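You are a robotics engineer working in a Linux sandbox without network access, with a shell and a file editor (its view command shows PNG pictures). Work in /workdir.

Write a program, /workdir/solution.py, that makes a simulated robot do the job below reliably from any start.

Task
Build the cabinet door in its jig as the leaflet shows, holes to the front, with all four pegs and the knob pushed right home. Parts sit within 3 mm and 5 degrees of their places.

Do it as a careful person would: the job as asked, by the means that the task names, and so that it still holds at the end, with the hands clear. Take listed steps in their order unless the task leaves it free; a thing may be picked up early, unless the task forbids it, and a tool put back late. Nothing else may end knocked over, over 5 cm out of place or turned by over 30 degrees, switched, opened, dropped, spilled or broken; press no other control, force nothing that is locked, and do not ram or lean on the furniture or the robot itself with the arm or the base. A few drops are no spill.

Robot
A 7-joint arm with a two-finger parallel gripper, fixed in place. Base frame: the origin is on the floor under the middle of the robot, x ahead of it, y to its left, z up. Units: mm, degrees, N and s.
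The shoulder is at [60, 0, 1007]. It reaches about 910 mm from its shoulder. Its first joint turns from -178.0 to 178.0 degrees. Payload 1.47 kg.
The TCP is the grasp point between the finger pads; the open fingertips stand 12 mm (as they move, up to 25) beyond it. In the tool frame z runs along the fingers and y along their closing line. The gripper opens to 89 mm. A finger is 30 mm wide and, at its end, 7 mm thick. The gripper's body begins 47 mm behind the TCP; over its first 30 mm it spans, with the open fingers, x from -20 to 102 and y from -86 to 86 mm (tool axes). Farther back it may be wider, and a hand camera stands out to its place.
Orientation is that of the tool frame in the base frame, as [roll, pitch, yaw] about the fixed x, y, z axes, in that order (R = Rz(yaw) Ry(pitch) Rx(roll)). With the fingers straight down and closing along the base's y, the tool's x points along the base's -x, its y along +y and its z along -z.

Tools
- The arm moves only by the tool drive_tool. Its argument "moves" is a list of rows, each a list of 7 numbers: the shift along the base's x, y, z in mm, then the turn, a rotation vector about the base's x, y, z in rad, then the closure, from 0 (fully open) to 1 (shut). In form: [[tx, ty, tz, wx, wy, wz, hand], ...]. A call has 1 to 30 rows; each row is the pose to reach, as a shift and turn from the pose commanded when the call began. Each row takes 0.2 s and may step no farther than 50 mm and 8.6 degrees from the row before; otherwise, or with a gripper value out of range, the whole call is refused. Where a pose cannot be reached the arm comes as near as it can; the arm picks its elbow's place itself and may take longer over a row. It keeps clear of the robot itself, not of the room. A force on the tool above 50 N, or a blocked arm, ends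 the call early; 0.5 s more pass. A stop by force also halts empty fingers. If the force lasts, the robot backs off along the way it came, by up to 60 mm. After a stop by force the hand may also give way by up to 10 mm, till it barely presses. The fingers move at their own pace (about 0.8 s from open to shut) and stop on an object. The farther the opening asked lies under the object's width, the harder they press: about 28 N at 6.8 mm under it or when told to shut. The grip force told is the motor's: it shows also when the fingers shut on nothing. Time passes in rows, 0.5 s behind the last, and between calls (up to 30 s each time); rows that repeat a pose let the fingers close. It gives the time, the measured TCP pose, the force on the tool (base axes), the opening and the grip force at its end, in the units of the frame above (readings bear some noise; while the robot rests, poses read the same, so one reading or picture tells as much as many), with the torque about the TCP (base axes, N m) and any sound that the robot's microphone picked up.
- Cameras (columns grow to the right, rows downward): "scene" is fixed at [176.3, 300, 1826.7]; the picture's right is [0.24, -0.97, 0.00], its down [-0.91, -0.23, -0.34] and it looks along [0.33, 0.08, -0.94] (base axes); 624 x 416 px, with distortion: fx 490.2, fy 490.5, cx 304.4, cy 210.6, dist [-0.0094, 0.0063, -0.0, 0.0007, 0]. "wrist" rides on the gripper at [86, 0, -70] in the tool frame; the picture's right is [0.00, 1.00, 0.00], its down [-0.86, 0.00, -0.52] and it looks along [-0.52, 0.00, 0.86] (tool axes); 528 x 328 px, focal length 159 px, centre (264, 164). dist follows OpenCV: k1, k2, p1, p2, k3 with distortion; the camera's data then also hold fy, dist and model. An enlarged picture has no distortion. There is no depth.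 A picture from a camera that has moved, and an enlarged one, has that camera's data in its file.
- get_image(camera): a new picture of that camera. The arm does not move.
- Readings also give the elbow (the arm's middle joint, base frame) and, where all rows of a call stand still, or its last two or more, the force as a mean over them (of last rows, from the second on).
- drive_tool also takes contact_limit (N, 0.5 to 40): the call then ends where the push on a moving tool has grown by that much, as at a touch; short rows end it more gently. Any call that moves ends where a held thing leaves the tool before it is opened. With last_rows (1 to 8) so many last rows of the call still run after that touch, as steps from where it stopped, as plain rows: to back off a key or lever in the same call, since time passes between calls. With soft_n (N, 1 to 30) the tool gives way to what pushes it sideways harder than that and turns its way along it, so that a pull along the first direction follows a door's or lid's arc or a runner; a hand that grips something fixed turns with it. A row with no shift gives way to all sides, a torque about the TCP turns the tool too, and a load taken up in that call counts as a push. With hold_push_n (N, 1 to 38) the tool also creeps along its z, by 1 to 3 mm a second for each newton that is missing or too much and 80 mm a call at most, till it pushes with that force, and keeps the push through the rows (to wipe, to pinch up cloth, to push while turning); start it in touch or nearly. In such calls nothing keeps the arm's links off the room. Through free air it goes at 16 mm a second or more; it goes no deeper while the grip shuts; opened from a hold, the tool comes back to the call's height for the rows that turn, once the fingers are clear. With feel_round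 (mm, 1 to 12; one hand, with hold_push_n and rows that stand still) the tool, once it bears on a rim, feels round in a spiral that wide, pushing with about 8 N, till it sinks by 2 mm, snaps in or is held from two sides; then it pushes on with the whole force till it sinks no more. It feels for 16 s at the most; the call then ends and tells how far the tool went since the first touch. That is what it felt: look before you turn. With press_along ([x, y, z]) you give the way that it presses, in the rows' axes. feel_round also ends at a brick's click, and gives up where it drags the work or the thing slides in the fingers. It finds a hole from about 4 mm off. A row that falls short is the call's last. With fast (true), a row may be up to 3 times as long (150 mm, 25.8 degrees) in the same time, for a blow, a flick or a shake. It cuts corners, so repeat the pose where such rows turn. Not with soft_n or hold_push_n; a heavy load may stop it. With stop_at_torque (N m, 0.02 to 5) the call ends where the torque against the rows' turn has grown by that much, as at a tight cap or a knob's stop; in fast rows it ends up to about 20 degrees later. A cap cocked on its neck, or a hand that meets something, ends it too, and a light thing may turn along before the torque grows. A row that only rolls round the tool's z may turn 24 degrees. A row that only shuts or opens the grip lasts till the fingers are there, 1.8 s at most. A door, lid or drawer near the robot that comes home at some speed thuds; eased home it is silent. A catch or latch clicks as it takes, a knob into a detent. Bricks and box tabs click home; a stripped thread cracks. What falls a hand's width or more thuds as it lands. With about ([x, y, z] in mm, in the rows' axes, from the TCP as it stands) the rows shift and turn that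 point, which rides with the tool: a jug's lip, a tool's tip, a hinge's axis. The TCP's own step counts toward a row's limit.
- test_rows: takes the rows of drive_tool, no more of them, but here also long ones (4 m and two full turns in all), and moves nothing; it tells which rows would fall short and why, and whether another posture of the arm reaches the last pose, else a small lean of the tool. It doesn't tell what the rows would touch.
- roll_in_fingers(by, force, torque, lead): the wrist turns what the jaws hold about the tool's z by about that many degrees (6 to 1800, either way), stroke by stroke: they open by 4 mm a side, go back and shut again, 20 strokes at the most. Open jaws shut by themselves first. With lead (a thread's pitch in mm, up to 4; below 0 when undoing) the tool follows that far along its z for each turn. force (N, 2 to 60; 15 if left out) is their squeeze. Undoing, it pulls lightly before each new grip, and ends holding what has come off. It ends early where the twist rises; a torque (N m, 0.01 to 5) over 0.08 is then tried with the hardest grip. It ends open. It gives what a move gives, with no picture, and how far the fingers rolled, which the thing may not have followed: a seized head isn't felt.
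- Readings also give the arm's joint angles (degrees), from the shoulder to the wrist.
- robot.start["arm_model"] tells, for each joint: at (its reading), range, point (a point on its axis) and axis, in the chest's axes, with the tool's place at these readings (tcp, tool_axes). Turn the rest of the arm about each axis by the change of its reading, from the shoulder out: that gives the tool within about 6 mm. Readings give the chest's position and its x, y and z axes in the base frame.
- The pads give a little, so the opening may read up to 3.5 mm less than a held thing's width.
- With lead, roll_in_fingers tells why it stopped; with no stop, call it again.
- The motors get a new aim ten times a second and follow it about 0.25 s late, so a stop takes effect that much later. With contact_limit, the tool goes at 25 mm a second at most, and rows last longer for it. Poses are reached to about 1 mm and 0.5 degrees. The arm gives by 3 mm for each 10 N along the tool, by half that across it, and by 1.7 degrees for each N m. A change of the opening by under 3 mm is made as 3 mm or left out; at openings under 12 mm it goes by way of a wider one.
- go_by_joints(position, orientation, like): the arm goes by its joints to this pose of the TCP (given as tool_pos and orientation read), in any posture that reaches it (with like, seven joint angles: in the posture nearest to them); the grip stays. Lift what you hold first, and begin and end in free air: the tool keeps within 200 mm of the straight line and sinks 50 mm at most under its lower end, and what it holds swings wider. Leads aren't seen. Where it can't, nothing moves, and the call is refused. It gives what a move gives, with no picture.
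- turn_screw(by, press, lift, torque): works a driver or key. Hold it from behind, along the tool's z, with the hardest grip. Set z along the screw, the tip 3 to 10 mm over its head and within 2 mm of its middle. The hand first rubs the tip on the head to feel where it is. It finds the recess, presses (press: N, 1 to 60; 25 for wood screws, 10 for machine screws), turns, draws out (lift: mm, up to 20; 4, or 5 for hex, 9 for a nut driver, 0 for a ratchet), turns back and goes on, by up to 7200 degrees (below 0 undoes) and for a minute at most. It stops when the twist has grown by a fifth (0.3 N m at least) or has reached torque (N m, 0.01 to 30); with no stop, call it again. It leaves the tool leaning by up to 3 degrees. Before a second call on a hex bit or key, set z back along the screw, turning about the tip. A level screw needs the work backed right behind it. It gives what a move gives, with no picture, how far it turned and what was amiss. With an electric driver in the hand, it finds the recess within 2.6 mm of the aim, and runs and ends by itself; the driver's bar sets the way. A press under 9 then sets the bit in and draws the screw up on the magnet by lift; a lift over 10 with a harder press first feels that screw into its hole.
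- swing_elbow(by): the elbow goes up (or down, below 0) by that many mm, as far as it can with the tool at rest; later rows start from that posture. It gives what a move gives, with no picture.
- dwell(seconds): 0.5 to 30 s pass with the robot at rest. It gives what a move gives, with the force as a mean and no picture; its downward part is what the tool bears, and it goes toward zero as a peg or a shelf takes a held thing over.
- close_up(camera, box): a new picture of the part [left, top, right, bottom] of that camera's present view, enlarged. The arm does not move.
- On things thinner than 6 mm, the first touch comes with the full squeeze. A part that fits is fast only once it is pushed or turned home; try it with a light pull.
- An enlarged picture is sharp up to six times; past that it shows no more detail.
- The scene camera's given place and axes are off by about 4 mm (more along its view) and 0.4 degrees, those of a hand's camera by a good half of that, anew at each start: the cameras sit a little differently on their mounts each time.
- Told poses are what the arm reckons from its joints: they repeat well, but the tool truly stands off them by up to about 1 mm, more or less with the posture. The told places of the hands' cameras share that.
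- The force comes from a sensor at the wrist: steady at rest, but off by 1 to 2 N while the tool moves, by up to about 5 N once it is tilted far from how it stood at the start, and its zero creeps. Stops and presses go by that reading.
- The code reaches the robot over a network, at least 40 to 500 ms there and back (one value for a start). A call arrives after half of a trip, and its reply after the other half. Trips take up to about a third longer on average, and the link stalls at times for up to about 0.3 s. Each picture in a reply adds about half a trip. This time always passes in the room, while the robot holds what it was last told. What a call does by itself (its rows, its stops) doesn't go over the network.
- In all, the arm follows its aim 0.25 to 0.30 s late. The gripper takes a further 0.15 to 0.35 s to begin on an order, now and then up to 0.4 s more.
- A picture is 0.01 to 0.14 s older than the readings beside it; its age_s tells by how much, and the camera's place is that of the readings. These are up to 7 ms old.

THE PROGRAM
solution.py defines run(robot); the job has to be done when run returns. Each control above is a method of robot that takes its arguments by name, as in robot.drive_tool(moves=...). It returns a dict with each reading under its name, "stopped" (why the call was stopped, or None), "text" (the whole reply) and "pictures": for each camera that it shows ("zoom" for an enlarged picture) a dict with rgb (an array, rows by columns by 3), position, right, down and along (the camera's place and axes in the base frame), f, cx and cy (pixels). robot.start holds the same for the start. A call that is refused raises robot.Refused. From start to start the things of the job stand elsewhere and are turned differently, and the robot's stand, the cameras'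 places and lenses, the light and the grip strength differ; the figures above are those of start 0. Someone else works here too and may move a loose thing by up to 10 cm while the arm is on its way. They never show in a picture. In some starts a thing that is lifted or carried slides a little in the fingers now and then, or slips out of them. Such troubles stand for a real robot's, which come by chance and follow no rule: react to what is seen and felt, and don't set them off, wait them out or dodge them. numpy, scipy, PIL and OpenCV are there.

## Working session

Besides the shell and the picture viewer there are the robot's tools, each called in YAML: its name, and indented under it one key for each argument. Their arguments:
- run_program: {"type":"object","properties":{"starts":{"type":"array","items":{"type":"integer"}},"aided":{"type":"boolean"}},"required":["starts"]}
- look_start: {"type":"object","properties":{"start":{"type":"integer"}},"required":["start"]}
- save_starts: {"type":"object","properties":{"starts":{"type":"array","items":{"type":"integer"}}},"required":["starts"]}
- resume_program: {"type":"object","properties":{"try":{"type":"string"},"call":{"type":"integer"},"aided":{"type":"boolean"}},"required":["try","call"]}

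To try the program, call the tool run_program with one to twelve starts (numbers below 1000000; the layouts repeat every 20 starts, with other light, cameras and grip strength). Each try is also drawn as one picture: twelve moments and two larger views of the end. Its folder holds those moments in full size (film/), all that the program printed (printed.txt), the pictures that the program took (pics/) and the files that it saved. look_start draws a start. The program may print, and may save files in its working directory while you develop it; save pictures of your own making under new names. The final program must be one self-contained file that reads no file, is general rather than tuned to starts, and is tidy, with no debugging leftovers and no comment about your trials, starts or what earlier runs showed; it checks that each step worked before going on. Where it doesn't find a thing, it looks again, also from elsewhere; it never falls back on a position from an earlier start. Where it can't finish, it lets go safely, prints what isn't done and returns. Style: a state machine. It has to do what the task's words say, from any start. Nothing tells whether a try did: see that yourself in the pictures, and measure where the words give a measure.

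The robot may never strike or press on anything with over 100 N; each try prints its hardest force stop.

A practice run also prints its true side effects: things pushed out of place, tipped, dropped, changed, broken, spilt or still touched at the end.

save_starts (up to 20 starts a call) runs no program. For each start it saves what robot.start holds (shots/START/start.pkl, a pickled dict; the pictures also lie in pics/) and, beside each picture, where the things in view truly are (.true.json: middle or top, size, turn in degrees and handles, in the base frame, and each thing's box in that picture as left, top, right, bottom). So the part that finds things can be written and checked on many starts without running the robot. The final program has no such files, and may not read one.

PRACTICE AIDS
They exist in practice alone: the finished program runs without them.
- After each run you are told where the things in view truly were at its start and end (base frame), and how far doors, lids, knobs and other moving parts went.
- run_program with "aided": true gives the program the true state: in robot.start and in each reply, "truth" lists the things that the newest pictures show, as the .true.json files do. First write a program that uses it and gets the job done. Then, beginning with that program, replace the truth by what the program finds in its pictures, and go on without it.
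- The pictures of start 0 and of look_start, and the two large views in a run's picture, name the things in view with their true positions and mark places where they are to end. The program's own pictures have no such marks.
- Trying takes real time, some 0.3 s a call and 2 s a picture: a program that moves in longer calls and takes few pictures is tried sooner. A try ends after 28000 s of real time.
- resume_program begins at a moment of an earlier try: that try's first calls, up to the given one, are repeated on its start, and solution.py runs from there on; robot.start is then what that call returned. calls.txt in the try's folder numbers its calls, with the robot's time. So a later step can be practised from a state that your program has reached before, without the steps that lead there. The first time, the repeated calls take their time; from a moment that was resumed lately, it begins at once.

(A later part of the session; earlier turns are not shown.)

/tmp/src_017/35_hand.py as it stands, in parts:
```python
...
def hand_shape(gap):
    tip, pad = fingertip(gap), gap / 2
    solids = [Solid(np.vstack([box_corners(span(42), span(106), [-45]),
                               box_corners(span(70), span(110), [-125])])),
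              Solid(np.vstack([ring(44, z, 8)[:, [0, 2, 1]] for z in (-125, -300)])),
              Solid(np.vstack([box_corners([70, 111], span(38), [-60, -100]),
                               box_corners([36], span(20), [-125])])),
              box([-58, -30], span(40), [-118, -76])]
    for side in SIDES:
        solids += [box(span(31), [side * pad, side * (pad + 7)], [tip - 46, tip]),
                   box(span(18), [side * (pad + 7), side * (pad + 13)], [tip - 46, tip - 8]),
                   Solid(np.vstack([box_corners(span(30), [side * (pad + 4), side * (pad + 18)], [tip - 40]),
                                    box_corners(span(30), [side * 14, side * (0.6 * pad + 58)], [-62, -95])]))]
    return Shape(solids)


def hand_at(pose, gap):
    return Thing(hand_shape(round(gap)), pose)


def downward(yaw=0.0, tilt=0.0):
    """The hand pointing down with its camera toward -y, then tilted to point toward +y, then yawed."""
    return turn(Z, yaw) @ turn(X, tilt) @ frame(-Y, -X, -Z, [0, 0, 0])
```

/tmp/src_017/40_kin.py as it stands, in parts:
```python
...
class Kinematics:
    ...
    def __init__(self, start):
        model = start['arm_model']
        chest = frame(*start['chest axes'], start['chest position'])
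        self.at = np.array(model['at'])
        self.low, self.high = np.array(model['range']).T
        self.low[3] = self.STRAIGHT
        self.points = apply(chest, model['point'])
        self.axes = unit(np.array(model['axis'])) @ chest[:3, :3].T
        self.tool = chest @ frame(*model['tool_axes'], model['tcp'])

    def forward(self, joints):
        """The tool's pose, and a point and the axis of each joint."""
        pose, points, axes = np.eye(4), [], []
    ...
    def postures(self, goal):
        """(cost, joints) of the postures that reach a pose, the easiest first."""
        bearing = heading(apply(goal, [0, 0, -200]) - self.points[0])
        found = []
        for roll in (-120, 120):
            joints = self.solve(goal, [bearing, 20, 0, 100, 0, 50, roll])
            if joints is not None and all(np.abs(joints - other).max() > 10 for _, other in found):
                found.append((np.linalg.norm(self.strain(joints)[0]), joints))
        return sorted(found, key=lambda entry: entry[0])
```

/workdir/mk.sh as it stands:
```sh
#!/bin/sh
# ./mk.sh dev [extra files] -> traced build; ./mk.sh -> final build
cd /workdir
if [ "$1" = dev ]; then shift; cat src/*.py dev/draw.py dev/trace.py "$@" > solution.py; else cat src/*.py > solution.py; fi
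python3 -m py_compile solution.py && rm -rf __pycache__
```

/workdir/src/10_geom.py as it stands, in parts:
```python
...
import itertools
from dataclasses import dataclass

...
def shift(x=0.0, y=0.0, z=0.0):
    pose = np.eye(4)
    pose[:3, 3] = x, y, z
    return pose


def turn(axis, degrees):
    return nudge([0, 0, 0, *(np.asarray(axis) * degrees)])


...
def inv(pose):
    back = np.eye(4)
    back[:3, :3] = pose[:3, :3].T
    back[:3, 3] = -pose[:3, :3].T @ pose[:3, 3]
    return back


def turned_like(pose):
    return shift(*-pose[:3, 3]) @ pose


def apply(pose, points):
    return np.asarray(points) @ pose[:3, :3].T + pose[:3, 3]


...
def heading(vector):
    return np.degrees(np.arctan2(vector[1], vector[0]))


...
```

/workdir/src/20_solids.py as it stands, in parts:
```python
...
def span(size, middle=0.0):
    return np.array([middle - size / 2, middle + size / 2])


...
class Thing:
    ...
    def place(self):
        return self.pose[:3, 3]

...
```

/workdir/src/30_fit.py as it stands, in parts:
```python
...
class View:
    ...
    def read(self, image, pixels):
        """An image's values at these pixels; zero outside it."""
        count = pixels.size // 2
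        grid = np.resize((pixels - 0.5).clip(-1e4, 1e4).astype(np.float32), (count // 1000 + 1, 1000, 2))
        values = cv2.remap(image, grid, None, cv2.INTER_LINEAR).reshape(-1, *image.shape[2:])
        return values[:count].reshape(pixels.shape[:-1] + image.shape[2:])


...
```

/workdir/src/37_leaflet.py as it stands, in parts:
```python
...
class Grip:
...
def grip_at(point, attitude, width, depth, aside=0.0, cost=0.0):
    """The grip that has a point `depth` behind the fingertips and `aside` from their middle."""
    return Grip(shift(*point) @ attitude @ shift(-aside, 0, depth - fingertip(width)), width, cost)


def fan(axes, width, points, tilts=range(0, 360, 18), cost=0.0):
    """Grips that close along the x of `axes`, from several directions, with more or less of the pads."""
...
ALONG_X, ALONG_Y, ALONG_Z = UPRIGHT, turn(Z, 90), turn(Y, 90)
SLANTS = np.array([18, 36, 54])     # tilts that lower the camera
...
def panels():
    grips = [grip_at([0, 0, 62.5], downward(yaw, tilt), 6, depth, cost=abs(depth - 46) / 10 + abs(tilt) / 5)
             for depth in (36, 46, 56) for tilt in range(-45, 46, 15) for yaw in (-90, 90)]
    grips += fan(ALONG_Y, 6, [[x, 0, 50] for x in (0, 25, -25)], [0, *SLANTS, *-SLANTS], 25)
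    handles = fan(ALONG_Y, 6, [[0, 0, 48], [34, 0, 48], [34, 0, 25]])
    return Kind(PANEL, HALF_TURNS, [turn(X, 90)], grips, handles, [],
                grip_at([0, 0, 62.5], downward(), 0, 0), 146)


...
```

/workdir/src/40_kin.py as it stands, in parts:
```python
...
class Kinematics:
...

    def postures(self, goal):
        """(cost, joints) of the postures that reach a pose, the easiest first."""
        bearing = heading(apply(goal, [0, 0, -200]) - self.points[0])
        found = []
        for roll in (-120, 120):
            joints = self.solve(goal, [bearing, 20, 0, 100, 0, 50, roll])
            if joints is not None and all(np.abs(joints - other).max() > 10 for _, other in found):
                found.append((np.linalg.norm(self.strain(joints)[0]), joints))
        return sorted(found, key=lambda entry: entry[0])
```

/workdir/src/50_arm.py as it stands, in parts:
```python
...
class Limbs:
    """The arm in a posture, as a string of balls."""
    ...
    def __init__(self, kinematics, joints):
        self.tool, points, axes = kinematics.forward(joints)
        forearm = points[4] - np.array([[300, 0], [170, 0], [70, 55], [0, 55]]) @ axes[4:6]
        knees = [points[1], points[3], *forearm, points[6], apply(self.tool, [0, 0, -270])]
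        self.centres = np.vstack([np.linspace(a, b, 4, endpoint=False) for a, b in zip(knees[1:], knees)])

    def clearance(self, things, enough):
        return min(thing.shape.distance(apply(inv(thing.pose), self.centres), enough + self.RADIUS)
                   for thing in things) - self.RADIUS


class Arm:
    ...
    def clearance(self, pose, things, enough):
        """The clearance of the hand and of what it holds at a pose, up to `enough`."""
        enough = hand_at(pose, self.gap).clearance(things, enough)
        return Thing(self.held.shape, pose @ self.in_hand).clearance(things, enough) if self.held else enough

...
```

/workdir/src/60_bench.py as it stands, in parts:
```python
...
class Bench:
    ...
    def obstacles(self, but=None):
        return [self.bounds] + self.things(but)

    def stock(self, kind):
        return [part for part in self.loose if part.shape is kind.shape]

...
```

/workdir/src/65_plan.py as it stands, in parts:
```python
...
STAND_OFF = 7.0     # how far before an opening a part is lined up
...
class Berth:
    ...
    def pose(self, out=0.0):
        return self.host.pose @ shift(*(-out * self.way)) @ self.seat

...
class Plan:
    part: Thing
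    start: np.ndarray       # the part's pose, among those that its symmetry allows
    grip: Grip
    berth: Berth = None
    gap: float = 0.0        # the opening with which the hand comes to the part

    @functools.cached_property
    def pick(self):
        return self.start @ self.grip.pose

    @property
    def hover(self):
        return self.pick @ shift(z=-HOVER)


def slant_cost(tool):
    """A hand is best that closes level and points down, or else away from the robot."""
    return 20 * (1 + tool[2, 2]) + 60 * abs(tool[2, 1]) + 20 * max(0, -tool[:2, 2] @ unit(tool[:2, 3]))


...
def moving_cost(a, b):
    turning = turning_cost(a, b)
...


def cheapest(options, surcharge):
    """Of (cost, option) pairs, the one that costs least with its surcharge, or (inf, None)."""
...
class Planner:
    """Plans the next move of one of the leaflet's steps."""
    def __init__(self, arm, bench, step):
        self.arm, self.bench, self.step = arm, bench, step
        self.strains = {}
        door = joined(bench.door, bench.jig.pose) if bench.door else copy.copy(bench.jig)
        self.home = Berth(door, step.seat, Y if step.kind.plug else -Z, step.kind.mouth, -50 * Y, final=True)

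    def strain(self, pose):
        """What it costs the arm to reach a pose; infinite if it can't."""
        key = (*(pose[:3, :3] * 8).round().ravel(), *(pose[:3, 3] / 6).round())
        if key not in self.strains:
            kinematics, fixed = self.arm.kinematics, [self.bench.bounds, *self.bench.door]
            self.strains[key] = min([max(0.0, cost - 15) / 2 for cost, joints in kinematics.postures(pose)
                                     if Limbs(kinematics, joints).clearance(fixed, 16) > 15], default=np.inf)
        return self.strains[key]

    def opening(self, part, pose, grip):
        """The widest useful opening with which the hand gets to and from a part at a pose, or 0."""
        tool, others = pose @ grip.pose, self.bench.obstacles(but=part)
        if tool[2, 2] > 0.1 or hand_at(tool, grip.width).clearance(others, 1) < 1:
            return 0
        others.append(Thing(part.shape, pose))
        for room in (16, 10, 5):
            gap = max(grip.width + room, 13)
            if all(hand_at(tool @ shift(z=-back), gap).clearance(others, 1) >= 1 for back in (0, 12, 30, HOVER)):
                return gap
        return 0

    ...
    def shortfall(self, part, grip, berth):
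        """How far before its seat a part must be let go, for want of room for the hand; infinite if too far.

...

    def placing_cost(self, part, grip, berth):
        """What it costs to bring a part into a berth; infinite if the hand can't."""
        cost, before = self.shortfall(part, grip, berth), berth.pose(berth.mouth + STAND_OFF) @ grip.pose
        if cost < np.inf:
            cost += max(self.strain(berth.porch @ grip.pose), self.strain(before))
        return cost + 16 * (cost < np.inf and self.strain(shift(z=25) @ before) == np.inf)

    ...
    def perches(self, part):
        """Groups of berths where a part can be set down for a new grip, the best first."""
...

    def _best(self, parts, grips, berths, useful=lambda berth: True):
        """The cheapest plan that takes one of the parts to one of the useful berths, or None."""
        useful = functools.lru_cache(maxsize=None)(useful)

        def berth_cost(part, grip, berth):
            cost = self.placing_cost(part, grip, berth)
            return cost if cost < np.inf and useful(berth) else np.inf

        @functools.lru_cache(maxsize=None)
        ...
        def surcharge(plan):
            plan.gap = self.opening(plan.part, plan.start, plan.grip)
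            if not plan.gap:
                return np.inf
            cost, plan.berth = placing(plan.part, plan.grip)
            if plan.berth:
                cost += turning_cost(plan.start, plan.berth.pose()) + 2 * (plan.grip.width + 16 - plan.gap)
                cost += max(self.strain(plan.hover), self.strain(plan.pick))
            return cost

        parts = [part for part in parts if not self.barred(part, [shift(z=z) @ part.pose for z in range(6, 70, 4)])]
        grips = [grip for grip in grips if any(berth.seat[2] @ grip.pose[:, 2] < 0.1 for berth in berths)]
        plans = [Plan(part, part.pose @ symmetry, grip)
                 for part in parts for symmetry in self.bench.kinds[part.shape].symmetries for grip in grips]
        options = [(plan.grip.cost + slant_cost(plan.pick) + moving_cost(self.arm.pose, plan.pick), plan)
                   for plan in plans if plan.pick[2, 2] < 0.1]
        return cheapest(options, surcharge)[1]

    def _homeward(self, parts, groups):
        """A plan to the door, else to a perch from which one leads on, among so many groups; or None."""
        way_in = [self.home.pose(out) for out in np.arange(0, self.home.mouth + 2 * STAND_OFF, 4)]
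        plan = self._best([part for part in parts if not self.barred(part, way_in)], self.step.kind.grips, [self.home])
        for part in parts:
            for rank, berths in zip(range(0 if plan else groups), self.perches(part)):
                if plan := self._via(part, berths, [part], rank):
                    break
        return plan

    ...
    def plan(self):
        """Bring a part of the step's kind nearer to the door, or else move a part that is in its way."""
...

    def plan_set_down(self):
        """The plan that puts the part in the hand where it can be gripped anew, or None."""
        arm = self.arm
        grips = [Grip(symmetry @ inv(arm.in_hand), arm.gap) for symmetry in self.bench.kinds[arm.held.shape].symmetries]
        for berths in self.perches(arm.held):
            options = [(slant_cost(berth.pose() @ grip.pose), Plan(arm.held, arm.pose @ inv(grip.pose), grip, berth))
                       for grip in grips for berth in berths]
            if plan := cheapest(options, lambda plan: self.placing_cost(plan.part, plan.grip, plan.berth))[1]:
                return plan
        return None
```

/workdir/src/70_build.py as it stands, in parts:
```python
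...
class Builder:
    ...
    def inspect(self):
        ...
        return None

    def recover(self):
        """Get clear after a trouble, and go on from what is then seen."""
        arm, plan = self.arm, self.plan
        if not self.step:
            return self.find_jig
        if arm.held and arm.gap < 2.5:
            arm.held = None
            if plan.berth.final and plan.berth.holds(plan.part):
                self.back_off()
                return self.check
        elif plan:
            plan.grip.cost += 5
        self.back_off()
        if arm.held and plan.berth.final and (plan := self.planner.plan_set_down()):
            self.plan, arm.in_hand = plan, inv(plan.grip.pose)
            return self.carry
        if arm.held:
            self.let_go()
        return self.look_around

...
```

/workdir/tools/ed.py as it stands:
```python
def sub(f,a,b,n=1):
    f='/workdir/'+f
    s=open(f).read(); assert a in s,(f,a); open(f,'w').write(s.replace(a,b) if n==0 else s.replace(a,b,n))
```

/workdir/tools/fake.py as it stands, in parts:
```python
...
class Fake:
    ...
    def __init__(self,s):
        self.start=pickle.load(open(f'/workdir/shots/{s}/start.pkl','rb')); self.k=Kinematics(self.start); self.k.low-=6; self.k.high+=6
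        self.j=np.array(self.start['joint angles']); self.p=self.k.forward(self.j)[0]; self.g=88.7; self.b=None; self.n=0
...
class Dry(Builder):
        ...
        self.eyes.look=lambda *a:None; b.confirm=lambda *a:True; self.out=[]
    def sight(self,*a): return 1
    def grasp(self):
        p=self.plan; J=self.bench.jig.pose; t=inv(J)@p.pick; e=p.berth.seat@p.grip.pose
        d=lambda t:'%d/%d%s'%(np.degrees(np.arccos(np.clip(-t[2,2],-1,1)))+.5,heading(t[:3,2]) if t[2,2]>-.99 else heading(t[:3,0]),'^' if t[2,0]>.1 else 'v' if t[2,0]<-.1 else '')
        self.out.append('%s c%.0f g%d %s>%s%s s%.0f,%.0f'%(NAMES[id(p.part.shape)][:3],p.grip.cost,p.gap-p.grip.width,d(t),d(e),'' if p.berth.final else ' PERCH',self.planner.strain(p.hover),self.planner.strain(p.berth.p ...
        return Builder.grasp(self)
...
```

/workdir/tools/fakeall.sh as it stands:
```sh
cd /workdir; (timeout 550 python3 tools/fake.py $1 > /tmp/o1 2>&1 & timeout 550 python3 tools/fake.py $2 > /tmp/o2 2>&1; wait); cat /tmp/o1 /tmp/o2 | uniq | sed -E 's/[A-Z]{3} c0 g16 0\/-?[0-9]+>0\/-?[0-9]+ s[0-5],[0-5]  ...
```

```bash
cd /workdir && python3 - <<'E'
import sys; sys.path.insert(0,'tools')
from ed import sub
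sub('src/37_leaflet.py','''    grips = [grip_at([0, 0, 62.5], downward(yaw, tilt), 6, depth, cost=abs(depth - 46) / 10 + abs(tilt) / 5)
             for depth in (36, 46, 56) for tilt in range(-45, 46, 15) for yaw in (-90, 90)]
    grips += fan(ALONG_Y, 6, [[x, 0, 50] for x in (0, 25, -25)], [0, *SLANTS, *-SLANTS], 25)
    handles = fan(ALONG_Y, 6, [[0, 0, 48], [34, 0, 48], [34, 0, 25]])
''','''    grips = [grip_at([x, 0, z], downward(yaw, tilt), 6, 12, cost=abs(x) / 2 + abs(z - 28) / 4 + abs(tilt) / 5)
             for x in range(-36, 37, 12) for z in (18, 28, 38, 48) for tilt in range(-60, 61, 12) for yaw in (-90, 90)]
    handles = grips + fan(ALONG_Y, 6, [[0, 0, 48], [34, 0, 48], [34, 0, 25]], cost=20)
''')
E
cat > tools/panelreach.py <<'E'
__name__='x'
exec(open('/workdir/tools/fake.py').read())
b=Dry(12); B=b.bench
for s in b.steps[:4]:
    p=B.stock(s.kind)[0]; B.loose.remove(p); s.part=p; p.pose=B.jig.pose@s.seat
Ps=[Planner(b.arm,B,b.steps[k]) for k in (4,5)]; parts=sorted(B.stock(b.steps[5].kind),key=lambda p:apply(inv(B.jig.pose),p.place)[1]); P=Ps[0]
r=lambda x:round(min(99,x)); part=parts[1]
for g in b.steps[5].kind.grips:
    if g.pose[0,2]>-0.1 and P.opening(part,part.pose,g) and P.strain(part.pose@g.pose)<99: print(r(g.cost),apply(g.pose,[0,0,12]).round(),'axis %.2f cam %.0f'%(g.pose[0,2],np.sign(g.pose[0,0])),'place',[(r(P.shortfall(part,g,P.home)),r(P.placing_cost(part,g,P.home))) for P in Ps],r(P.strain(part.pose@g.pose)))
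E
OMP_NUM_THREADS=1 python3 tools/panelreach.py | sort -n | head -24
```

```text
(no output)
```

```bash
cd /workdir && cat >> tools/panelreach.py <<'E'
k=b.arm.kinematics
for x,z,t in ((0,38,30),(-24,48,24),(-36,48,36),(-36,48,48)):
    pose=part.pose@grip_at([x,0,z],downward(-90,t),6,12).pose
    print((inv(B.jig.pose)@pose)[:3,2:].T.round(2),[(r(c),j.round(),Limbs(k,j).clearance([B.bounds],50)) for c,j in k.postures(pose)],[P.opening(part,part.pose,grip_at([x,0,z],downward(y,tt),6,12)) for y,tt in ((-90,t),(90,-t))])
E
OMP_NUM_THREADS=1 python3 tools/panelreach.py; grep -A3 "== grasp.*panel" runs/017_start12/log.txt | cut -c1-200
```

```text
[[  0.5    0.    -0.87]
 [253.55  24.85 116.95]] [(13, array([  31.,   63.,  -16.,   46.,  -15.,   62., -104.]), 50.0)] [0, 0]
[[  0.41   0.    -0.91]
 [230.73  24.85 127.55]] [(12, array([  30.,   62.,  -13.,   44.,  -12.,   66., -107.]), 50.0)] [0, 0]
[[  0.59   0.    -0.81]
 [216.44  24.85 126.23]] [(15, array([ 39.,  57., -21.,  58., -20.,  57., -97.]), 50.0)] [0, 0]
[[  0.74   0.    -0.67]
 [214.48  24.85 124.46]] [(19, array([ 47.,  59., -31.,  64., -26.,  53., -87.]), 50.0)] [0, 0]
== grasp left panel cpu 31 grip w6 c5 gap 22 [ 0.26  0.   -0.96] HOME
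   #123 t200 drive n1 [0. 0. 0.] r0  -> [253.5 -45.2 159. ] F [0 0 0] gap 22.4  
   #124 t201 drive n1 [-0.5 -3.3  0.3] r0  -> [252.2 -48.6 159. ] F [0 0 0] gap 22.4  
   #125 t204 drive n3 [ 15.9   0.  -57.9] r0 {'contact_limit': 8.0} -> [269.  -49.  101.4] F [0 0 0] gap 22.4  
--
== grasp right panel cpu 41 grip w6 c55 gap 22 [ 0.6 -0.  -0.8] HOME
   #152 t251 drive n2 [ 5.9 -3.2 18.9] r6  -> [242.   21.9 191.1] F [-1  0 -1] gap 21.9  
   #153 t255 drive n3 [ 35.8  -0.2 -48.1] r0 {'contact_limit': 8.0} -> [278.1  21.6 144.1] F [-1  0  0] gap 21.9  
   #154 t257 drive n1 [0. 0. 0.] r0  -> [277.7  21.8 144.2] F [-1  0  0] gap 6.0  
```

```bash
cd /workdir && sed -i 's/^r=lambda x:round(min(99,x)); part=parts\[1\]/r=lambda x:round(min(99,x)); part=parts[1]; B.loose.remove(parts[0])/' tools/panelreach.py && export OMP_NUM_THREADS=1 && python3 tools/panelreach.py | grep axis | sort -n | grep -v "99)\]" | head -12; sh tools/fakeall.sh "0 16" "12 6" | tail -20
```

```text
0 53s swings 933 END c15 g16 18/89v>18/89v s0,0 | PAN c2 g16 12/-180v>12/180v s0,0 | PAN c2 g16 0/0>0/0 s0,0 | KNO c19 g16 45/59^>45/90v s0,1
16 52s swings 1047 END c15 g16 18/89v>18/89v s0,0 | PAN c2 g16 12/-180v>12/180v s0,0 | PAN c2 g16 0/0>0/0 s0,0 | KNO c15 g5 14/-127>0/90 PERCH s0,0 | KNO c14 g16 12/90v>30/90v s0,1
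approach: there is no way to grip the right panel
Traceback (most recent call last):
  File "/workdir/tools/fake.py", line 58, in <module>
    t=time.time(); b=Dry(s); b.find_jig=b.choose; b.run()
                                                  ~~~~~^^
  File "/workdir/src/70_build.py", line 34, in run
    state = state()
  File "/workdir/src/70_build.py", line 77, in look_around
    here[0].learn_grey()
    ^^^^^^^^^^^^^^^^^^
AttributeError: 'NoneType' object has no attribute 'learn_grey'
```

```bash
cd /workdir && cat >> tools/panelreach.py <<'E'
print([ (NAMES[id(t.shape)],apply(inv(B.jig.pose),t.place).round(), round(heading((inv(B.jig.pose)@t.pose)[:3,0]))) for t in B.loose if t.shape is PANEL])
E
export OMP_NUM_THREADS=1 && python3 tools/panelreach.py | sort -n | cut -c1-200 | head -16
```

```text
 [214.48  24.85 124.46]] [(19, array([ 47.,  59., -31.,  64., -26.,  53., -87.]), 50.0)] [0, 0]
 [216.44  24.85 126.23]] [(15, array([ 39.,  57., -21.,  58., -20.,  57., -97.]), 50.0)] [0, 0]
 [230.73  24.85 127.55]] [(12, array([  30.,   62.,  -13.,   44.,  -12.,   66., -107.]), 50.0)] [0, 0]
 [253.55  24.85 116.95]] [(13, array([  31.,   63.,  -16.,   46.,  -15.,   62., -104.]), 50.0)] [0, 0]
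[('PANEL', array([260.,  25.,  68.]), 0)]
[[  0.41   0.    -0.91]
[[  0.5    0.    -0.87]
[[  0.59   0.    -0.81]
[[  0.74   0.    -0.67]
```

```bash
cd /workdir && python3 - <<'E'
import sys; sys.path.insert(0,'tools')
from ed import sub
sub('src/37_leaflet.py','''for x in range(-36, 37, 12) for z in (18, 28, 38, 48) for tilt in range(-60, 61, 12) for yaw in (-90, 90)]
    handles = grips + fan(''','''for x in range(-30, 31, 10) for z in (18, 28, 38, 46, 54, 62) for tilt in range(-48, 49, 6)
             for yaw in (-90, 90)]
    handles = grips + fan(''')
sub('src/37_leaflet.py',"abs(z - 28) / 4 + abs(tilt) / 5","(z - 28) ** 2 / 50 + abs(tilt) / 5")
sub('src/40_kin.py','''model['tcp'])
''','''model['tcp'])
        self.wrist = apply(inv(self.tool), self.points[4])
        self.stretch = np.linalg.norm(self.forward(self.low)[1][4] - self.points[1])
''')
sub('src/40_kin.py','''        bearing = heading(apply(goal''','''        shoulder = apply(inv(goal), self.points[1])
        if np.hypot(np.hypot(*shoulder[:2]) - np.hypot(*self.wrist[:2]), shoulder[2] - self.wrist[2]) > self.stretch:
            return []
        bearing = heading(apply(goal''')
sub('src/35_hand.py',"box([-58, -30], span(40), [-118, -76])","box([-57, -30], span(36), [-116, -78])")
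sub('src/65_plan.py','''            plan.gap = self.opening(plan.part, plan.start, plan.grip)
            if not plan.gap:
                return np.inf
''','''            plan.gap = self.opening(plan.part, plan.start, plan.grip)
            if not plan.gap or self.strain(plan.pick) == np.inf:
                return np.inf
''')
E
export OMP_NUM_THREADS=1 && python3 tools/panelreach.py | grep axis | sort -n | grep -v "99)\]" | head -12; sh tools/fakeall.sh "0 16" "12 6" | tail -20
```

```text
0 77s swings 940 END c15 g16 18/89v>18/89v s0,0 | PAN c13 g16 30/-180v>30/180v s0,0 | PAN c2 g16 0/0>0/0 s0,0 | KNO c19 g16 45/59^>45/90v s0,1
16 79s swings 1045 END c15 g16 18/89v>18/89v s0,0 | PAN c13 g16 30/-180v>30/180v s0,0 | PAN c2 g16 0/0>0/0 s0,0 | KNO c15 g5 14/-127>0/90 PERCH s0,0 | KNO c14 g16 12/90v>30/90v s0,1
approach: there is no way to grip the right panel
Traceback (most recent call last):
  File "/workdir/tools/fake.py", line 58, in <module>
    t=time.time(); b=Dry(s); b.find_jig=b.choose; b.run()
                                                  ~~~~~^^
  File "/workdir/src/70_build.py", line 34, in run
    state = state()
  File "/workdir/src/70_build.py", line 77, in look_around
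    here[0].learn_grey()
    ^^^^^^^^^^^^^^^^^^
AttributeError: 'NoneType' object has no attribute 'learn_grey'
```

```bash
cd /workdir && cat > tools/panelreach.py <<'E'
__name__='x'
exec(open('/workdir/tools/fake.py').read())
b=Dry(12); B=b.bench
for s in b.steps[:5]:
    p=min(B.stock(s.kind),key=lambda p:apply(inv(B.jig.pose),p.place)[1]); B.loose.remove(p); s.part=p; p.pose=B.jig.pose@s.seat
P=Planner(b.arm,B,b.steps[5]); part=B.stock(b.steps[5].kind)[0]; k=b.arm.kinematics
def margin(goal):
    s=apply(inv(goal),k.points[1]); return k.stretch-np.hypot(np.hypot(*s[:2])-np.hypot(*k.wrist[:2]),s[2]-k.wrist[2])
print(k.wrist,k.stretch)
for z in (28,38,46):
  for t in (18,24,30,36):
    o=[]
    for x in (-30,-15,0,15,30):
        g=grip_at([x,0,z],downward(90,-t),6,12); pose=part.pose@g.pose
        o.append('m%3d c%3d pl%3d s%2d'%(margin(pose),hand_at(pose,13).clearance(B.obstacles(part),30),margin(P.home.pose(153)@g.pose),min(99,P.shortfall(part,g,P.home))))
    print(z,t,' | '.join(o))
E
OMP_NUM_THREADS=1 python3 tools/panelreach.py
```

```text
[  52.53  -54.97 -246.82] 646.2907252554161
28 18 m  2 c -2 pl  4 s99 | m -2 c  2 pl  2 s12 | m -8 c 15 pl  1 s 0 | m-14 c 30 pl  0 s 0 | m-20 c 30 pl -2 s99
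28 24 m 12 c -3 pl 10 s99 | m  7 c -2 pl  9 s16 | m  2 c  4 pl  9 s 0 | m -3 c 16 pl  7 s 0 | m -9 c 30 pl  6 s99
28 30 m 20 c-14 pl 17 s99 | m 16 c -6 pl 16 s20 | m 11 c -2 pl 16 s12 | m  5 c  8 pl 15 s 8 | m  0 c 19 pl 14 s99
28 36 m 28 c-19 pl 23 s99 | m 23 c-16 pl 23 s24 | m 19 c-10 pl 23 s24 | m 14 c  0 pl 23 s99 | m  9 c 11 pl 23 s99
38 18 m  1 c -2 pl  0 s99 | m -3 c  5 pl -1 s 0 | m -9 c 15 pl -3 s 0 | m-15 c 30 pl -4 s 0 | m-21 c 30 pl -7 s99
38 24 m 11 c -2 pl  6 s99 | m  6 c -2 pl  5 s 4 | m  1 c  5 pl  4 s 0 | m -4 c 20 pl  3 s 0 | m-10 c 30 pl  1 s99
38 30 m 20 c -9 pl 12 s99 | m 15 c -2 pl 12 s 8 | m 10 c -2 pl 12 s 4 | m  5 c  9 pl 11 s 0 | m  0 c 19 pl 10 s99
38 36 m 27 c-18 pl 19 s99 | m 23 c-13 pl 19 s16 | m 18 c -5 pl 19 s12 | m 13 c  2 pl 19 s 4 | m  8 c 14 pl 18 s99
46 18 m  0 c -2 pl -4 s99 | m -4 c  7 pl -5 s 0 | m-10 c 18 pl -6 s 0 | m-16 c 30 pl -8 s 0 | m-22 c 30 pl-10 s20
46 24 m 10 c -2 pl  2 s99 | m  5 c -2 pl  1 s 0 | m  0 c  9 pl  0 s 0 | m -5 c 20 pl  0 s 0 | m-11 c 30 pl -1 s20
46 30 m 19 c -6 pl  9 s99 | m 14 c -2 pl  9 s 0 | m  9 c -2 pl  8 s 0 | m  4 c 10 pl  7 s 0 | m  0 c 23 pl  6 s99
46 36 m 26 c-13 pl 15 s99 | m 22 c-10 pl 16 s 8 | m 18 c -2 pl 16 s 4 | m 13 c  2 pl 16 s 0 | m  8 c 14 pl 15 s99
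```

```bash
cd /workdir && sed -i '/^for z in (28/,$d' tools/panelreach.py && cat >> tools/panelreach.py <<'E'
for x,z,t in ((15,38,30),(20,38,36),(30,38,36),(30,46,42)):
  for g in (grip_at([x,0,z],downward(90,-t),6,12),grip_at([x,0,z],downward(-90,t),6,12)):
    pose=part.pose@g.pose
    print(x,z,t,g.pose[:3,0].round(1),round(margin(pose)),[(round(c),j.round()) for c,j in k.postures(pose)],P.opening(part,part.pose,g),[round(hand_at(pose@shift(z=-bk),22).clearance(B.obstacles(),30)) for bk in (0,12,30,60)],P.placing_cost(part,g,P.home),[P.placing_cost(part,g,be) for be in next(P.perches(part))])
E
OMP_NUM_THREADS=1 python3 tools/panelreach.py
```

```text
[  52.53  -54.97 -246.82] 646.2907252554161
15 38 30 [ 0.9 -0.   0.5] 5 [(15, array([ 30.,  66., -19.,  42., -12.,  62.,  73.]))] 22 [8, 5, 5, 4] 0.0 [inf, inf, inf, inf]
15 38 30 [-0.9 -0.  -0.5] 5 [(16, array([  30.,   66.,  -19.,   42.,  -12.,   62., -107.]))] 0 [-4, -4, -4, -4] 20.0 [inf, inf, inf, inf]
20 38 36 [ 0.8 -0.   0.6] 12 [(14, array([ 33.,  65., -21.,  47., -17.,  58.,  78.]))] 0 [7, 1, -3, -1] 8.87582573562599 [inf, inf, inf, inf]
20 38 36 [-0.8 -0.  -0.6] 12 [(15, array([  32.,   65.,  -21.,   47.,  -18.,   58., -102.]))] 0 [-4, -4, -4, -4] inf [inf, inf, inf, inf]
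30 38 36 [ 0.8 -0.   0.6] 9 [(15, array([ 32.,  66., -22.,  44., -16.,  59.,  77.]))] 22 [8, 8, 3, 3] inf [inf, inf, inf, inf]
30 38 36 [-0.8 -0.  -0.6] 9 [(15, array([  31.,   66.,  -21.,   44.,  -17.,   59., -103.]))] 0 [-4, -4, -4, -4] inf [inf, inf, inf, inf]
30 46 42 [ 0.7 -0.   0.7] 16 [(16, array([ 35.,  64., -25.,  50., -20.,  55.,  82.]))] 0 [4, 3, -3, -3] inf [inf, inf, inf, inf]
30 46 42 [-0.7 -0.  -0.7] 16 [(16, array([ 35.,  64., -25.,  50., -21.,  55., -98.]))] 0 [-4, -4, -4, -4] inf [inf, inf, inf, inf]
```

```bash
cd /workdir && grep -h "TRUE door panel" runs/01[5-9]*/log.txt | grep -v " t0$" | awk '{$1=$1};1' | sort | uniq -c | sort -rn | grep "\[ *2[56]" | head -20; echo; grep -h "TRUE.*rail" runs/01[5-9]*/log.txt | grep -v " t0$" | grep "\[-24" | head -5
```

```text
      1 TRUE door panel [268.7 -44.3 120.3] y-180 t90
      1 TRUE door panel [268.7 -44.3 119.3] y-180 t90
      1 TRUE door panel [264.8 23.7 68. ] y-0 t90
      1 TRUE door panel [264.1 -46.3 68. ] y-0 t90
      1 TRUE door panel [263.7 23.6 68. ] y0 t90
      1 TRUE door panel [263.6 23.5 68. ] y0 t90
      1 TRUE door panel [263.3 -46.4 68. ] y0 t90
      1 TRUE door panel [263.2 -46.5 68. ] y0 t90
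      1 TRUE door panel [262.6 23.2 68. ] y-0 t90
      1 TRUE door panel [262.2 -47.5 68. ] y-0 t90
      1 TRUE door panel [262. 22.4 68. ] y-0 t90
      1 TRUE door panel [261.8 -48.3 68. ] y-0 t90
      1 TRUE door panel [261.7 21.3 68. ] y-0 t90
      1 TRUE door panel [261.7 -43.6 68. ] y-0 t90
      1 TRUE door panel [261.6 -46.9 68. ] y-0 t90
      1 TRUE door panel [261.6 -46. 68. ] y0 t90
      1 TRUE door panel [261.5 24.7 68. ] y0 t90
      1 TRUE door panel [261.5 24.5 66.9] y-0 t90
      1 TRUE door panel [261.5 24.4 103.4] y-0 t90
      1 TRUE door panel [261.5 -49.4 68. ] y-0 t90

      TRUE end rail [-241.2 -143.2   89. ] y0 t90
      TRUE end rail [-241.9   16.6   89. ] y-180 t90
      TRUE middle rail [-240.8  -63.3   89. ] y0 t90
      TRUE end rail [-245.8   19.6   88.7] y-180 t90
      TRUE end rail [-245.8 -140.2   88.7] y0 t90
```

```bash
cd /workdir && grep "TRUE door panel" runs/01[5-9]*/log.txt | grep -v " t90$" | awk '{$1=$1};1' | grep " 6[6-9]\.[0-9 ]*\]" | head; grep -h "TRUE.*rail" runs/01[5-9]*/log.txt | grep -v " t90$" | grep "\[-24.* 8[89]" | head -5; grep -h "confirm.*PANEL" runs/019*/log.txt | cut -c1-170 | head -8
```

```text
runs/017_start14/log.txt: TRUE door panel [258.7 -48.1 68.2] y0 t94
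runs/017_start14/log.txt: TRUE door panel [259.4 -48.9 68.2] y0 t94
runs/019_start20/log.txt: TRUE door panel [259.5 -46.4 69.3] y-180 t86
  M018 confirm True 62/ 66 PANEL at [260.5 -43.4  68.6] d [-0.   1.7 -0.5] [ 0.4 -0.1  0. ] ERR [-0.6  1.3  2.8]
  M022 confirm True 72/ 54 PANEL at [259.   26.4  70.2] d [-1.4  1.4  1.2] [ 0.1  0.9 -0. ] ERR [-1.1  1.1  4.4]
  M018 confirm True 61/ 61 PANEL at [260.1 -45.4  68.5] d [ 0.2 -0.5 -0.3] [ 0.2  0.1 -0.1] err [0.3 0.2 0.2]
  M022 confirm True 62/ 61 PANEL at [258.7  24.8  69.4] d [-1.3 -0.3 -0.5] [-0.   1.1  0. ] err [-1.2  1.1  1.1]
  M018 confirm True 0/ 0 0/ 28/ 42/ 0/ PANEL at [278.3 -42.5  83.8] d [17.9  2.4 14.2] [  1.2 -11.1   0.1] ERR [19.5  0.4 14.5]
  M023 confirm True 65/ 44 PANEL at [260.4 -44.8  69.7] d [0.7 0.1 0.9] [-1.  -0.5 -0.1] ERR [ 0.9 -2.6  0.4]
  M029 confirm True 67/ 67 PANEL at [259.4 -45.   69.6] d [-0.4  0.   1.3] [-0.9 -0.4 -0.1] ERR [ 2.  -2.1 -0.7]
  M033 confirm True 56/ 56 PANEL at [260.9  25.3  69.8] d [0.6 0.1 0.3] [-0.2 -0.6  0.1] err [ 1.7 -1.8  0.5]
```

```bash
cd /workdir && python3 - <<'E'
import sys; sys.path.insert(0,'tools')
from ed import sub
sub('src/37_leaflet.py','''for x in range(-30, 31, 10) for z in (18, 28, 38, 46, 54, 62) for tilt in range(-48, 49, 6)
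             for yaw in (-90, 90)]''','''for x in (0, 11, -11, 28, -28) for z in (18, 28, 38, 50) for tilt in range(-40, 41, 8) for yaw in (-90, 90)]''')
sub('src/37_leaflet.py',"cost=abs(x) / 2 + (z - 28) ** 2 / 50 + abs(tilt) / 5)","cost=(x ** 2 + (z - 28) ** 2) / 40 + abs(tilt) / 5)")
sub('src/10_geom.py',"import dataclass","import dataclass, replace")
f='src/65_plan.py'
sub(f,'''    berth: Berth = None
''','''    tipped: bool = False    # the grip tips the part into that pose
    berth: Berth = None
''')
sub(f,'''-50 * Y, final=True)
''','''-50 * Y, final=True)
        # A panel that can't be lifted over the rails' tenons may pass between them.
        self.homes = [self.home] + [replace(self.home, mouth=118)] * (step.kind.shape is PANEL)
''')
sub(f,'''            cost += max(self.strain(berth.porch @ grip.pose), self.strain(before))
''','''            cost += max(self.strain(berth.porch @ grip.pose), self.strain(before)) + 40 * (berth in self.homes[1:])
''')
sub(f,'''    def opening(self, part, pose, grip):''','''    def opening(self, part, pose, grip, rooms=(16, 10, 5)):''')
sub(f,"for room in (16, 10, 5):","for room in rooms:")
sub(f,'''            plan.gap = self.opening(plan.part, plan.start, plan.grip)
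            if not plan.gap or self.strain(plan.pick) == np.inf:
                return np.inf
''','''            if self.arm.kinematics.slack(plan.pick) > 0:
                plan.gap = self.opening(plan.part, plan.start, plan.grip, (24, 18) if plan.tipped else (16, 10, 5))
            if not plan.gap:
                return np.inf
''')
sub(f,"2 * (plan.grip.width + 16 - plan.gap)","2 * max(plan.grip.width + 16 - plan.gap, 0)")
sub(f,'''        plans = [Plan(part, part.pose @ symmetry, grip)
                 for part in parts for symmetry in self.bench.kinds[part.shape].symmetries for grip in grips]
        options = [(plan.grip.cost + slant_cost(plan.pick) + moving_cost(self.arm.pose, plan.pick), plan)
                   for plan in plans if plan.pick[2, 2] < 0.1]
''','''        plans = [Plan(part, pose @ symmetry, grip, pose is not part.pose) for part in parts for pose in self.stances(part)
                 for symmetry in self.bench.kinds[part.shape].symmetries for grip in grips]
        options = [(plan.grip.cost + 8 * plan.tipped + slant_cost(plan.pick) + moving_cost(self.arm.pose, plan.pick),
                    plan) for plan in plans if plan.pick[2, 2] < 0.1]
''')
sub(f,'''    def _best(self''','''    def stances(self, part):
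        """A part's pose; for an upright panel also that tipped toward the robot, as far as its slot lets it."""
        foot = shift(*part.place[:2], BENCH_TOP + 17) @ turned_like(self.bench.jig.pose)
        upright = part.shape is PANEL and abs(part.pose[2, 1]) < 0.025
        return [part.pose] + [foot @ turn(X, 3.5) @ inv(foot) @ part.pose] * bool(upright)

    def _best(self''')
sub(f,"self.step.kind.grips, [self.home])","self.step.kind.grips, self.homes)")
sub(f,'''        cost, before = self.shortfall(part, grip, berth), berth.pose(berth.mouth + STAND_OFF) @ grip.pose
''','''        before = berth.pose(berth.mouth + STAND_OFF) @ grip.pose
        cost = self.shortfall(part, grip, berth) if self.arm.kinematics.slack(before) > 0 else np.inf
''')
sub(f,'''default=np.inf)
        return self.strains[key]''','''default=np.inf)
        return self.strains[key] + 2 * max(0.0, 10 - self.arm.kinematics.slack(pose))''')
s=open(f).read(); a=s.index("    def plan_set_down(")
open(f,'w').write(s[:a]+'''    def plan_anew(self, failed):
        """For the part in the hand: a plan to a berth in place of a failed one, mostly for a new grip; or None."""
        arm, part = self.arm, self.arm.held
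        grips = [Grip(symmetry @ arm.grip.pose, arm.gap) for symmetry in self.bench.kinds[part.shape].symmetries]
        untried = self.homes if self.placing_cost(part, arm.grip, failed) == np.inf else []
        for berths in itertools.chain([untried], self.perches(part)):
            options = [(slant_cost(berth.pose() @ grip.pose), Plan(part, arm.pose @ inv(grip.pose), grip, berth=berth))
                       for grip in grips for berth in berths]
            if plan := cheapest(options, lambda plan: self.placing_cost(part, plan.grip, plan.berth))[1]:
                return plan
        return None


''')
sub('src/70_build.py',"self.planner.plan_set_down()","self.planner.plan_anew(plan.berth)")
sub('src/40_kin.py','''        shoulder = apply(inv(goal), self.points[1])
        if np.hypot(np.hypot(*shoulder[:2]) - np.hypot(*self.wrist[:2]), shoulder[2] - self.wrist[2]) > self.stretch:
            return []
''','''        if self.slack(goal) < 0:
            return []
''')
sub('src/40_kin.py','''    def postures(self''','''    def slack(self, goal):
        """How much farther than a pose the arm would reach at full stretch."""
        x, y, z = apply(inv(goal), self.points[1])
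        return self.stretch - np.hypot(np.hypot(x, y) - np.hypot(*self.wrist[:2]), z - self.wrist[2])

    def postures(self''')
sub('tools/fake.py',"'' if p.berth.final else ' PERCH'","('' if p.berth.final else ' PERCH')+' TIP'*p.tipped+' LOW'*(p.berth.mouth==118)")
E
export OMP_NUM_THREADS=1;  sh tools/fakeall.sh "0 16 1 3 10" "12 6 14 17" | tail -20
```

```text
0 69s swings 939 END c15 g16 18/89v>18/89v s0,0 | PAN c5 g16 24/-180v>24/180v s0,0 | PAN c4 g16 8/0^>8/0^ s0,0 | KNO c19 g16 45/59^>45/90v s0,1
16 71s swings 1033 END c15 g16 18/89v>18/89v s0,0 | PAN c5 g16 24/-180v>24/180v s0,0 | PAN c4 g16 8/0^>8/0^ s0,0 | KNO c40 g5 0/-41>0/90 PERCH s0,0 | KNO c14 g16 12/90v>30/90v s0,1
1 32s swings 956 PAN c3 g16 0/180>0/-180 s0,0 | KNO c40 g16 18/123v>63/0^ PERCH s0,8 | KNO c10 g16 0/0>18/90v s0,0
3 17s swings 865 PAN c3 g16 0/180>0/-180 s0,0 | KNO c14 g16 60/59^>30/90v s2,0
10 17s swings 916 HIN c13 g16 0/-180>0/-180 s0,0 | PAN c2 g16 8/-180^>8/-180^ s0,0 | KNO c10 g16 0/7>18/90v s0,0
12 47s swings 899 END c15 g16 18/89v>18/89v s0,0 | PAN c4 g16 8/180v>8/-180v s0,0 | PAN c18 g24 16/12^>16/0^ TIP LOW s4,0 | PEG c9 g16 25/84v>25/90v s0,10 | KNO c9 g16 36/-8^>9/0^ PERCH s0,0 | KNO c10 g16 0/0>18/90v s0,0
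6 15s swings 945 PAN c3 g16 0/180>0/-180 s0,0 | PEG c16 g5 25/82v>25/90v s2,0 | KNO c30 g10 14/-74>18/90v s0,0
14 49s swings 959 END c15 g16 18/89v>18/89v s0,0 | PAN c4 g16 8/180v>8/-180v s0,0 | PAN c18 g24 16/12^>16/0^ TIP LOW s4,0 | PEG c15 g16 25/90v>25/90v s0,10 | KNO c40 g10 46/112v>9/0v PERCH s2,0 | KNO c10 g16 0/0>18/90v s0,0
17 70s swings 923 END c15 g16 18/89v>18/89v s0,0 | PAN c5 g16 24/-180v>24/180v s0,0 | PAN c4 g16 8/0^>8/0^ s0,0 | KNO c34 g5 12/77v>30/90v s0,1
```

```bash
cd /workdir && sed -i '/^for x,z,t in/,$d' tools/panelreach.py && cat >> tools/panelreach.py <<'E'
st=P.stances(part)[1]
for x,z,t in ((0,28,16),(0,28,20),(0,28,24),(11,28,24),(11,38,24),(18,28,24),(18,38,28),(0,18,16),(11,18,20)):
    g=grip_at([x,0,z],downward(90,-t),6,12)
    pose=st@g.pose
    print(x,z,t,round(margin(pose)),round(min(99,P.strain(pose))),round(min(99,P.strain(pose@shift(z=-60)))),P.opening(part,st,g,(24,18)),[round(hand_at(pose@shift(z=-bk),30).clearance(B.obstacles(part),30)) for bk in (0,12,30,60)],round(margin(P.home.pose(153)@g.pose)),[round(min(99,P.placing_cost(part,g,h))) for h in P.homes])
E
OMP_NUM_THREADS=1 python3 tools/panelreach.py;  OMP_NUM_THREADS=1 python3 -m cProfile -s cumtime tools/fake.py 0 | head -32 | cut -c1-130 | tail -26
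```

```text
[  52.53  -54.97 -246.82] 646.2907252554161
0 28 16 6 99 5 30 [20, 17, 17, 22] -1 [99, 40]
0 28 20 13 99 0 30 [12, 9, 10, 12] 4 [28, 40]
0 28 24 19 99 99 0 [5, 2, 2, 1] 9 [18, 40]
11 28 24 15 99 99 30 [12, 12, 11, 11] 8 [20, 40]
11 38 24 15 99 0 30 [16, 13, 13, 15] 4 [30, 40]
18 28 24 12 99 99 30 [19, 19, 15, 15] 7 [21, 40]
18 38 28 19 99 0 30 [13, 12, 10, 9] 9 [19, 40]
0 18 16 6 99 3 30 [18, 16, 16, 18] 3 [29, 40]
11 18 20 9 99 0 30 [19, 19, 16, 15] 7 [25, 44]
    414/1    0.006    0.000   92.747   92.747 {built-in method builtins.exec}
        1    0.000    0.000   92.747   92.747 fake.py:1(<module>)
        1    0.000    0.000   91.712   91.712 70_build.py:30(run)
       12    0.000    0.000   83.073    6.923 70_build.py:107(approach)
       24    0.000    0.000   78.853    3.286 65_plan.py:216(plan)
       24    0.021    0.001   78.853    3.286 65_plan.py:195(_homeward)
       24    0.094    0.004   78.794    3.283 65_plan.py:163(_best)
  1240/24    0.028    0.000   78.125    3.255 65_plan.py:76(cheapest)
     5143    0.073    0.000   78.099    0.015 65_plan.py:176(surcharge)
    30977    2.121    0.000   45.043    0.001 20_solids.py:133(clearance)
     5252    2.922    0.001   40.697    0.008 40_kin.py:43(solve)
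     5758    0.119    0.000   39.883    0.007 65_plan.py:99(strain)
     2178    0.036    0.000   38.925    0.018 40_kin.py:67(postures)
     6905    0.088    0.000   37.927    0.005 65_plan.py:108(opening)
6811/6538    0.027    0.000   34.645    0.005 {built-in method builtins.all}
   786106   11.744    0.000   29.836    0.000 20_solids.py:99(distance)
    19409    0.085    0.000   27.129    0.001 65_plan.py:116(<genexpr>)
     1216    0.016    0.000   25.972    0.021 65_plan.py:171(placing)
     2376    0.038    0.000   25.924    0.011 65_plan.py:132(placing_cost)
     2364    0.004    0.000   25.831    0.011 65_plan.py:174(<lambda>)
     2364    0.007    0.000   25.827    0.011 65_plan.py:167(berth_cost)
   103427    4.556    0.000   17.489    0.000 40_kin.py:25(forward)
  1941434   14.239    0.000   14.239    0.000 {method 'reduce' of 'numpy.ufunc' objects}
       27    0.000    0.000   11.940    0.442 70_build.py:233(go)
       27    0.002    0.000   11.939    0.442 50_arm.py:182(travel)
  1091902    0.686    0.000   11.752    0.000 fromnumeric.py:2589(all)
```

```bash
cd /workdir && cat >> tools/panelreach.py <<'E'
    print('     ',[(round(c),j.round(),round(Limbs(k,j).clearance([B.bounds],50)),round(Limbs(k,j).clearance(B.door,50))) for c,j in k.postures(pose)])
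E
OMP_NUM_THREADS=1 python3 tools/panelreach.py | head -9
```

```text
[  52.53  -54.97 -246.82] 646.2907252554161
0 28 16 6 99 5 30 [20, 17, 17, 22] -1 [99, 40]
      [(12, array([23., 63., -9., 43., -6., 64., 68.]), 50, 3)]
0 28 20 13 99 0 30 [12, 9, 10, 12] 4 [28, 40]
      [(10, array([ 25.,  61., -10.,  48.,  -9.,  60.,  71.]), 50, -8)]
0 28 24 19 99 99 0 [5, 2, 2, 1] 9 [18, 40]
      [(11, array([ 28.,  59., -13.,  53., -12.,  56.,  74.]), 50, -13)]
11 28 24 15 99 99 30 [12, 12, 11, 11] 8 [20, 40]
      [(11, array([ 27.,  61., -13.,  50., -11.,  57.,  72.]), 50, -7)]
```

```bash
cd /workdir && sed -i 's/\*forearm, points\[6\], apply/*forearm, apply/' src/50_arm.py && export OMP_NUM_THREADS=1;  sh tools/fakeall.sh "0 4 5 7 8 9 11" "12 14 13 15 18 19" | tail -20; ./mk.sh dev
```

```text
OOR [  3.59  -6.28  24.36 125.41  -8.7   44.95 150.21]
carry: a pose is out of reach
OOR [ 21.1    0.92  23.28 140.14   9.28  40.07 172.16]
approach: a pose is out of reach
Traceback (most recent call last):
  File "/workdir/tools/fake.py", line 58, in <module>
    t=time.time(); b=Dry(s); b.find_jig=b.choose; b.run()
                                                  ~~~~~^^
  File "/workdir/src/70_build.py", line 34, in run
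    state = state()
  File "/workdir/src/70_build.py", line 77, in look_around
    here[0].learn_grey()
    ^^^^^^^^^^^^^^^^^^
AttributeError: 'NoneType' object has no attribute 'learn_grey'
12 39s swings 903 END c15 g16 18/89v>18/89v s0,0 | PAN c9 g16 32/0v>32/0v s0,0 | PAN c8 g24 24/7^>24/0^ TIP s0,0 | PEG c9 g16 25/84v>25/90v s0,10 | KNO c9 g16 36/-8^>9/0^ PERCH s0,0 | KNO c10 g16 0/0>18/90v s0,0
14 41s swings 964 END c15 g16 18/89v>18/89v s0,0 | PAN c9 g16 32/0v>32/0v s0,0 | PAN c8 g24 24/7^>24/0^ TIP s0,0 | PEG c15 g16 25/90v>25/90v s0,10 | KNO c40 g10 46/112v>9/0v PERCH s2,0 | KNO c10 g16 0/0>18/90v s0,0
13 14s swings 896 PAN c3 g16 0/180>0/-180 s0,0 | KNO c10 g16 0/-57>18/90v s0,0
15 16s swings 872 PAN c3 g16 0/180>0/-180 s0,0 | KNO c19 g16 45/-59^>45/90v s1,1
18 14s swings 960 PAN c3 g16 0/180>0/-180 s0,0 | KNO c14 g16 12/44v>30/90v s0,0
19 14s swings 874 PAN c3 g16 0/180>0/-180 s0,0 | KNO c10 g16 0/76>18/90v s0,0
```

```bash
cd /workdir && python3 - <<'E'
import sys; sys.path.insert(0,'tools')
from ed import sub
sub('tools/fake.py',"    def sight(self,*a): return 1\n","    def sight(self,*a): return 1\n    def recover(self): print('RECOVER at',self.step.name,apply(inv(self.bench.jig.pose),self.arm.pose[:3,3]))\n    def inspect(self): pass\n")
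sub('tools/fake.py',"self.k.high+=6","self.k.high+=6; self.k.NEAREST=130")
E
export OMP_NUM_THREADS=1;  sh tools/fakeall.sh "0 4 5 7" "16 8 9 11" | tail -20
```

```text
0 66s swings 957 END c15 g16 18/89v>18/89v s0,0 | PAN c12 g16 32/0v>32/180v s0,0 | PAN c6 g16 16/0^>16/0^ s0,0 | KNO c19 g16 45/59^>45/90v s0,1
4 13s swings 876 PAN c2 g16 8/0^>8/0^ s2,0 | KNO c14 g16 60/30^>30/90v s1,0
5 14s swings 888 PAN c3 g16 0/180>0/-180 s0,0 | KNO c10 g16 0/95>18/90v s0,0
7 15s swings 848 PAN c3 g16 0/180>0/-180 s0,0 | KNO c10 g16 0/-16>18/90v s0,0
16 69s swings 1046 END c15 g16 18/89v>18/89v s0,0 | PAN c12 g16 32/0v>32/180v s0,0 | PAN c6 g16 16/0^>16/0^ s0,0 | KNO c40 g5 0/-41>0/90 PERCH s0,0 | KNO c14 g16 12/90v>30/90v s0,1
OOR [  3.59  -6.28  24.36 125.41  -8.7   44.95 150.21]
carry: a pose is out of reach
RECOVER at knob [158.26 -71.82 245.74]
8 16s swings 777 PAN c3 g16 0/180>0/-180 s0,0 | KNO c19 g16 45/-59^>45/90v s0,1
9 13s swings 879 PAN c3 g16 0/180>0/-180 s0,0 | KNO c10 g16 0/92>18/90v s0,0
11 13s swings 890 PAN c3 g16 0/180>0/-180 s0,0 | KNO c10 g16 0/13>18/90v s0,0
```

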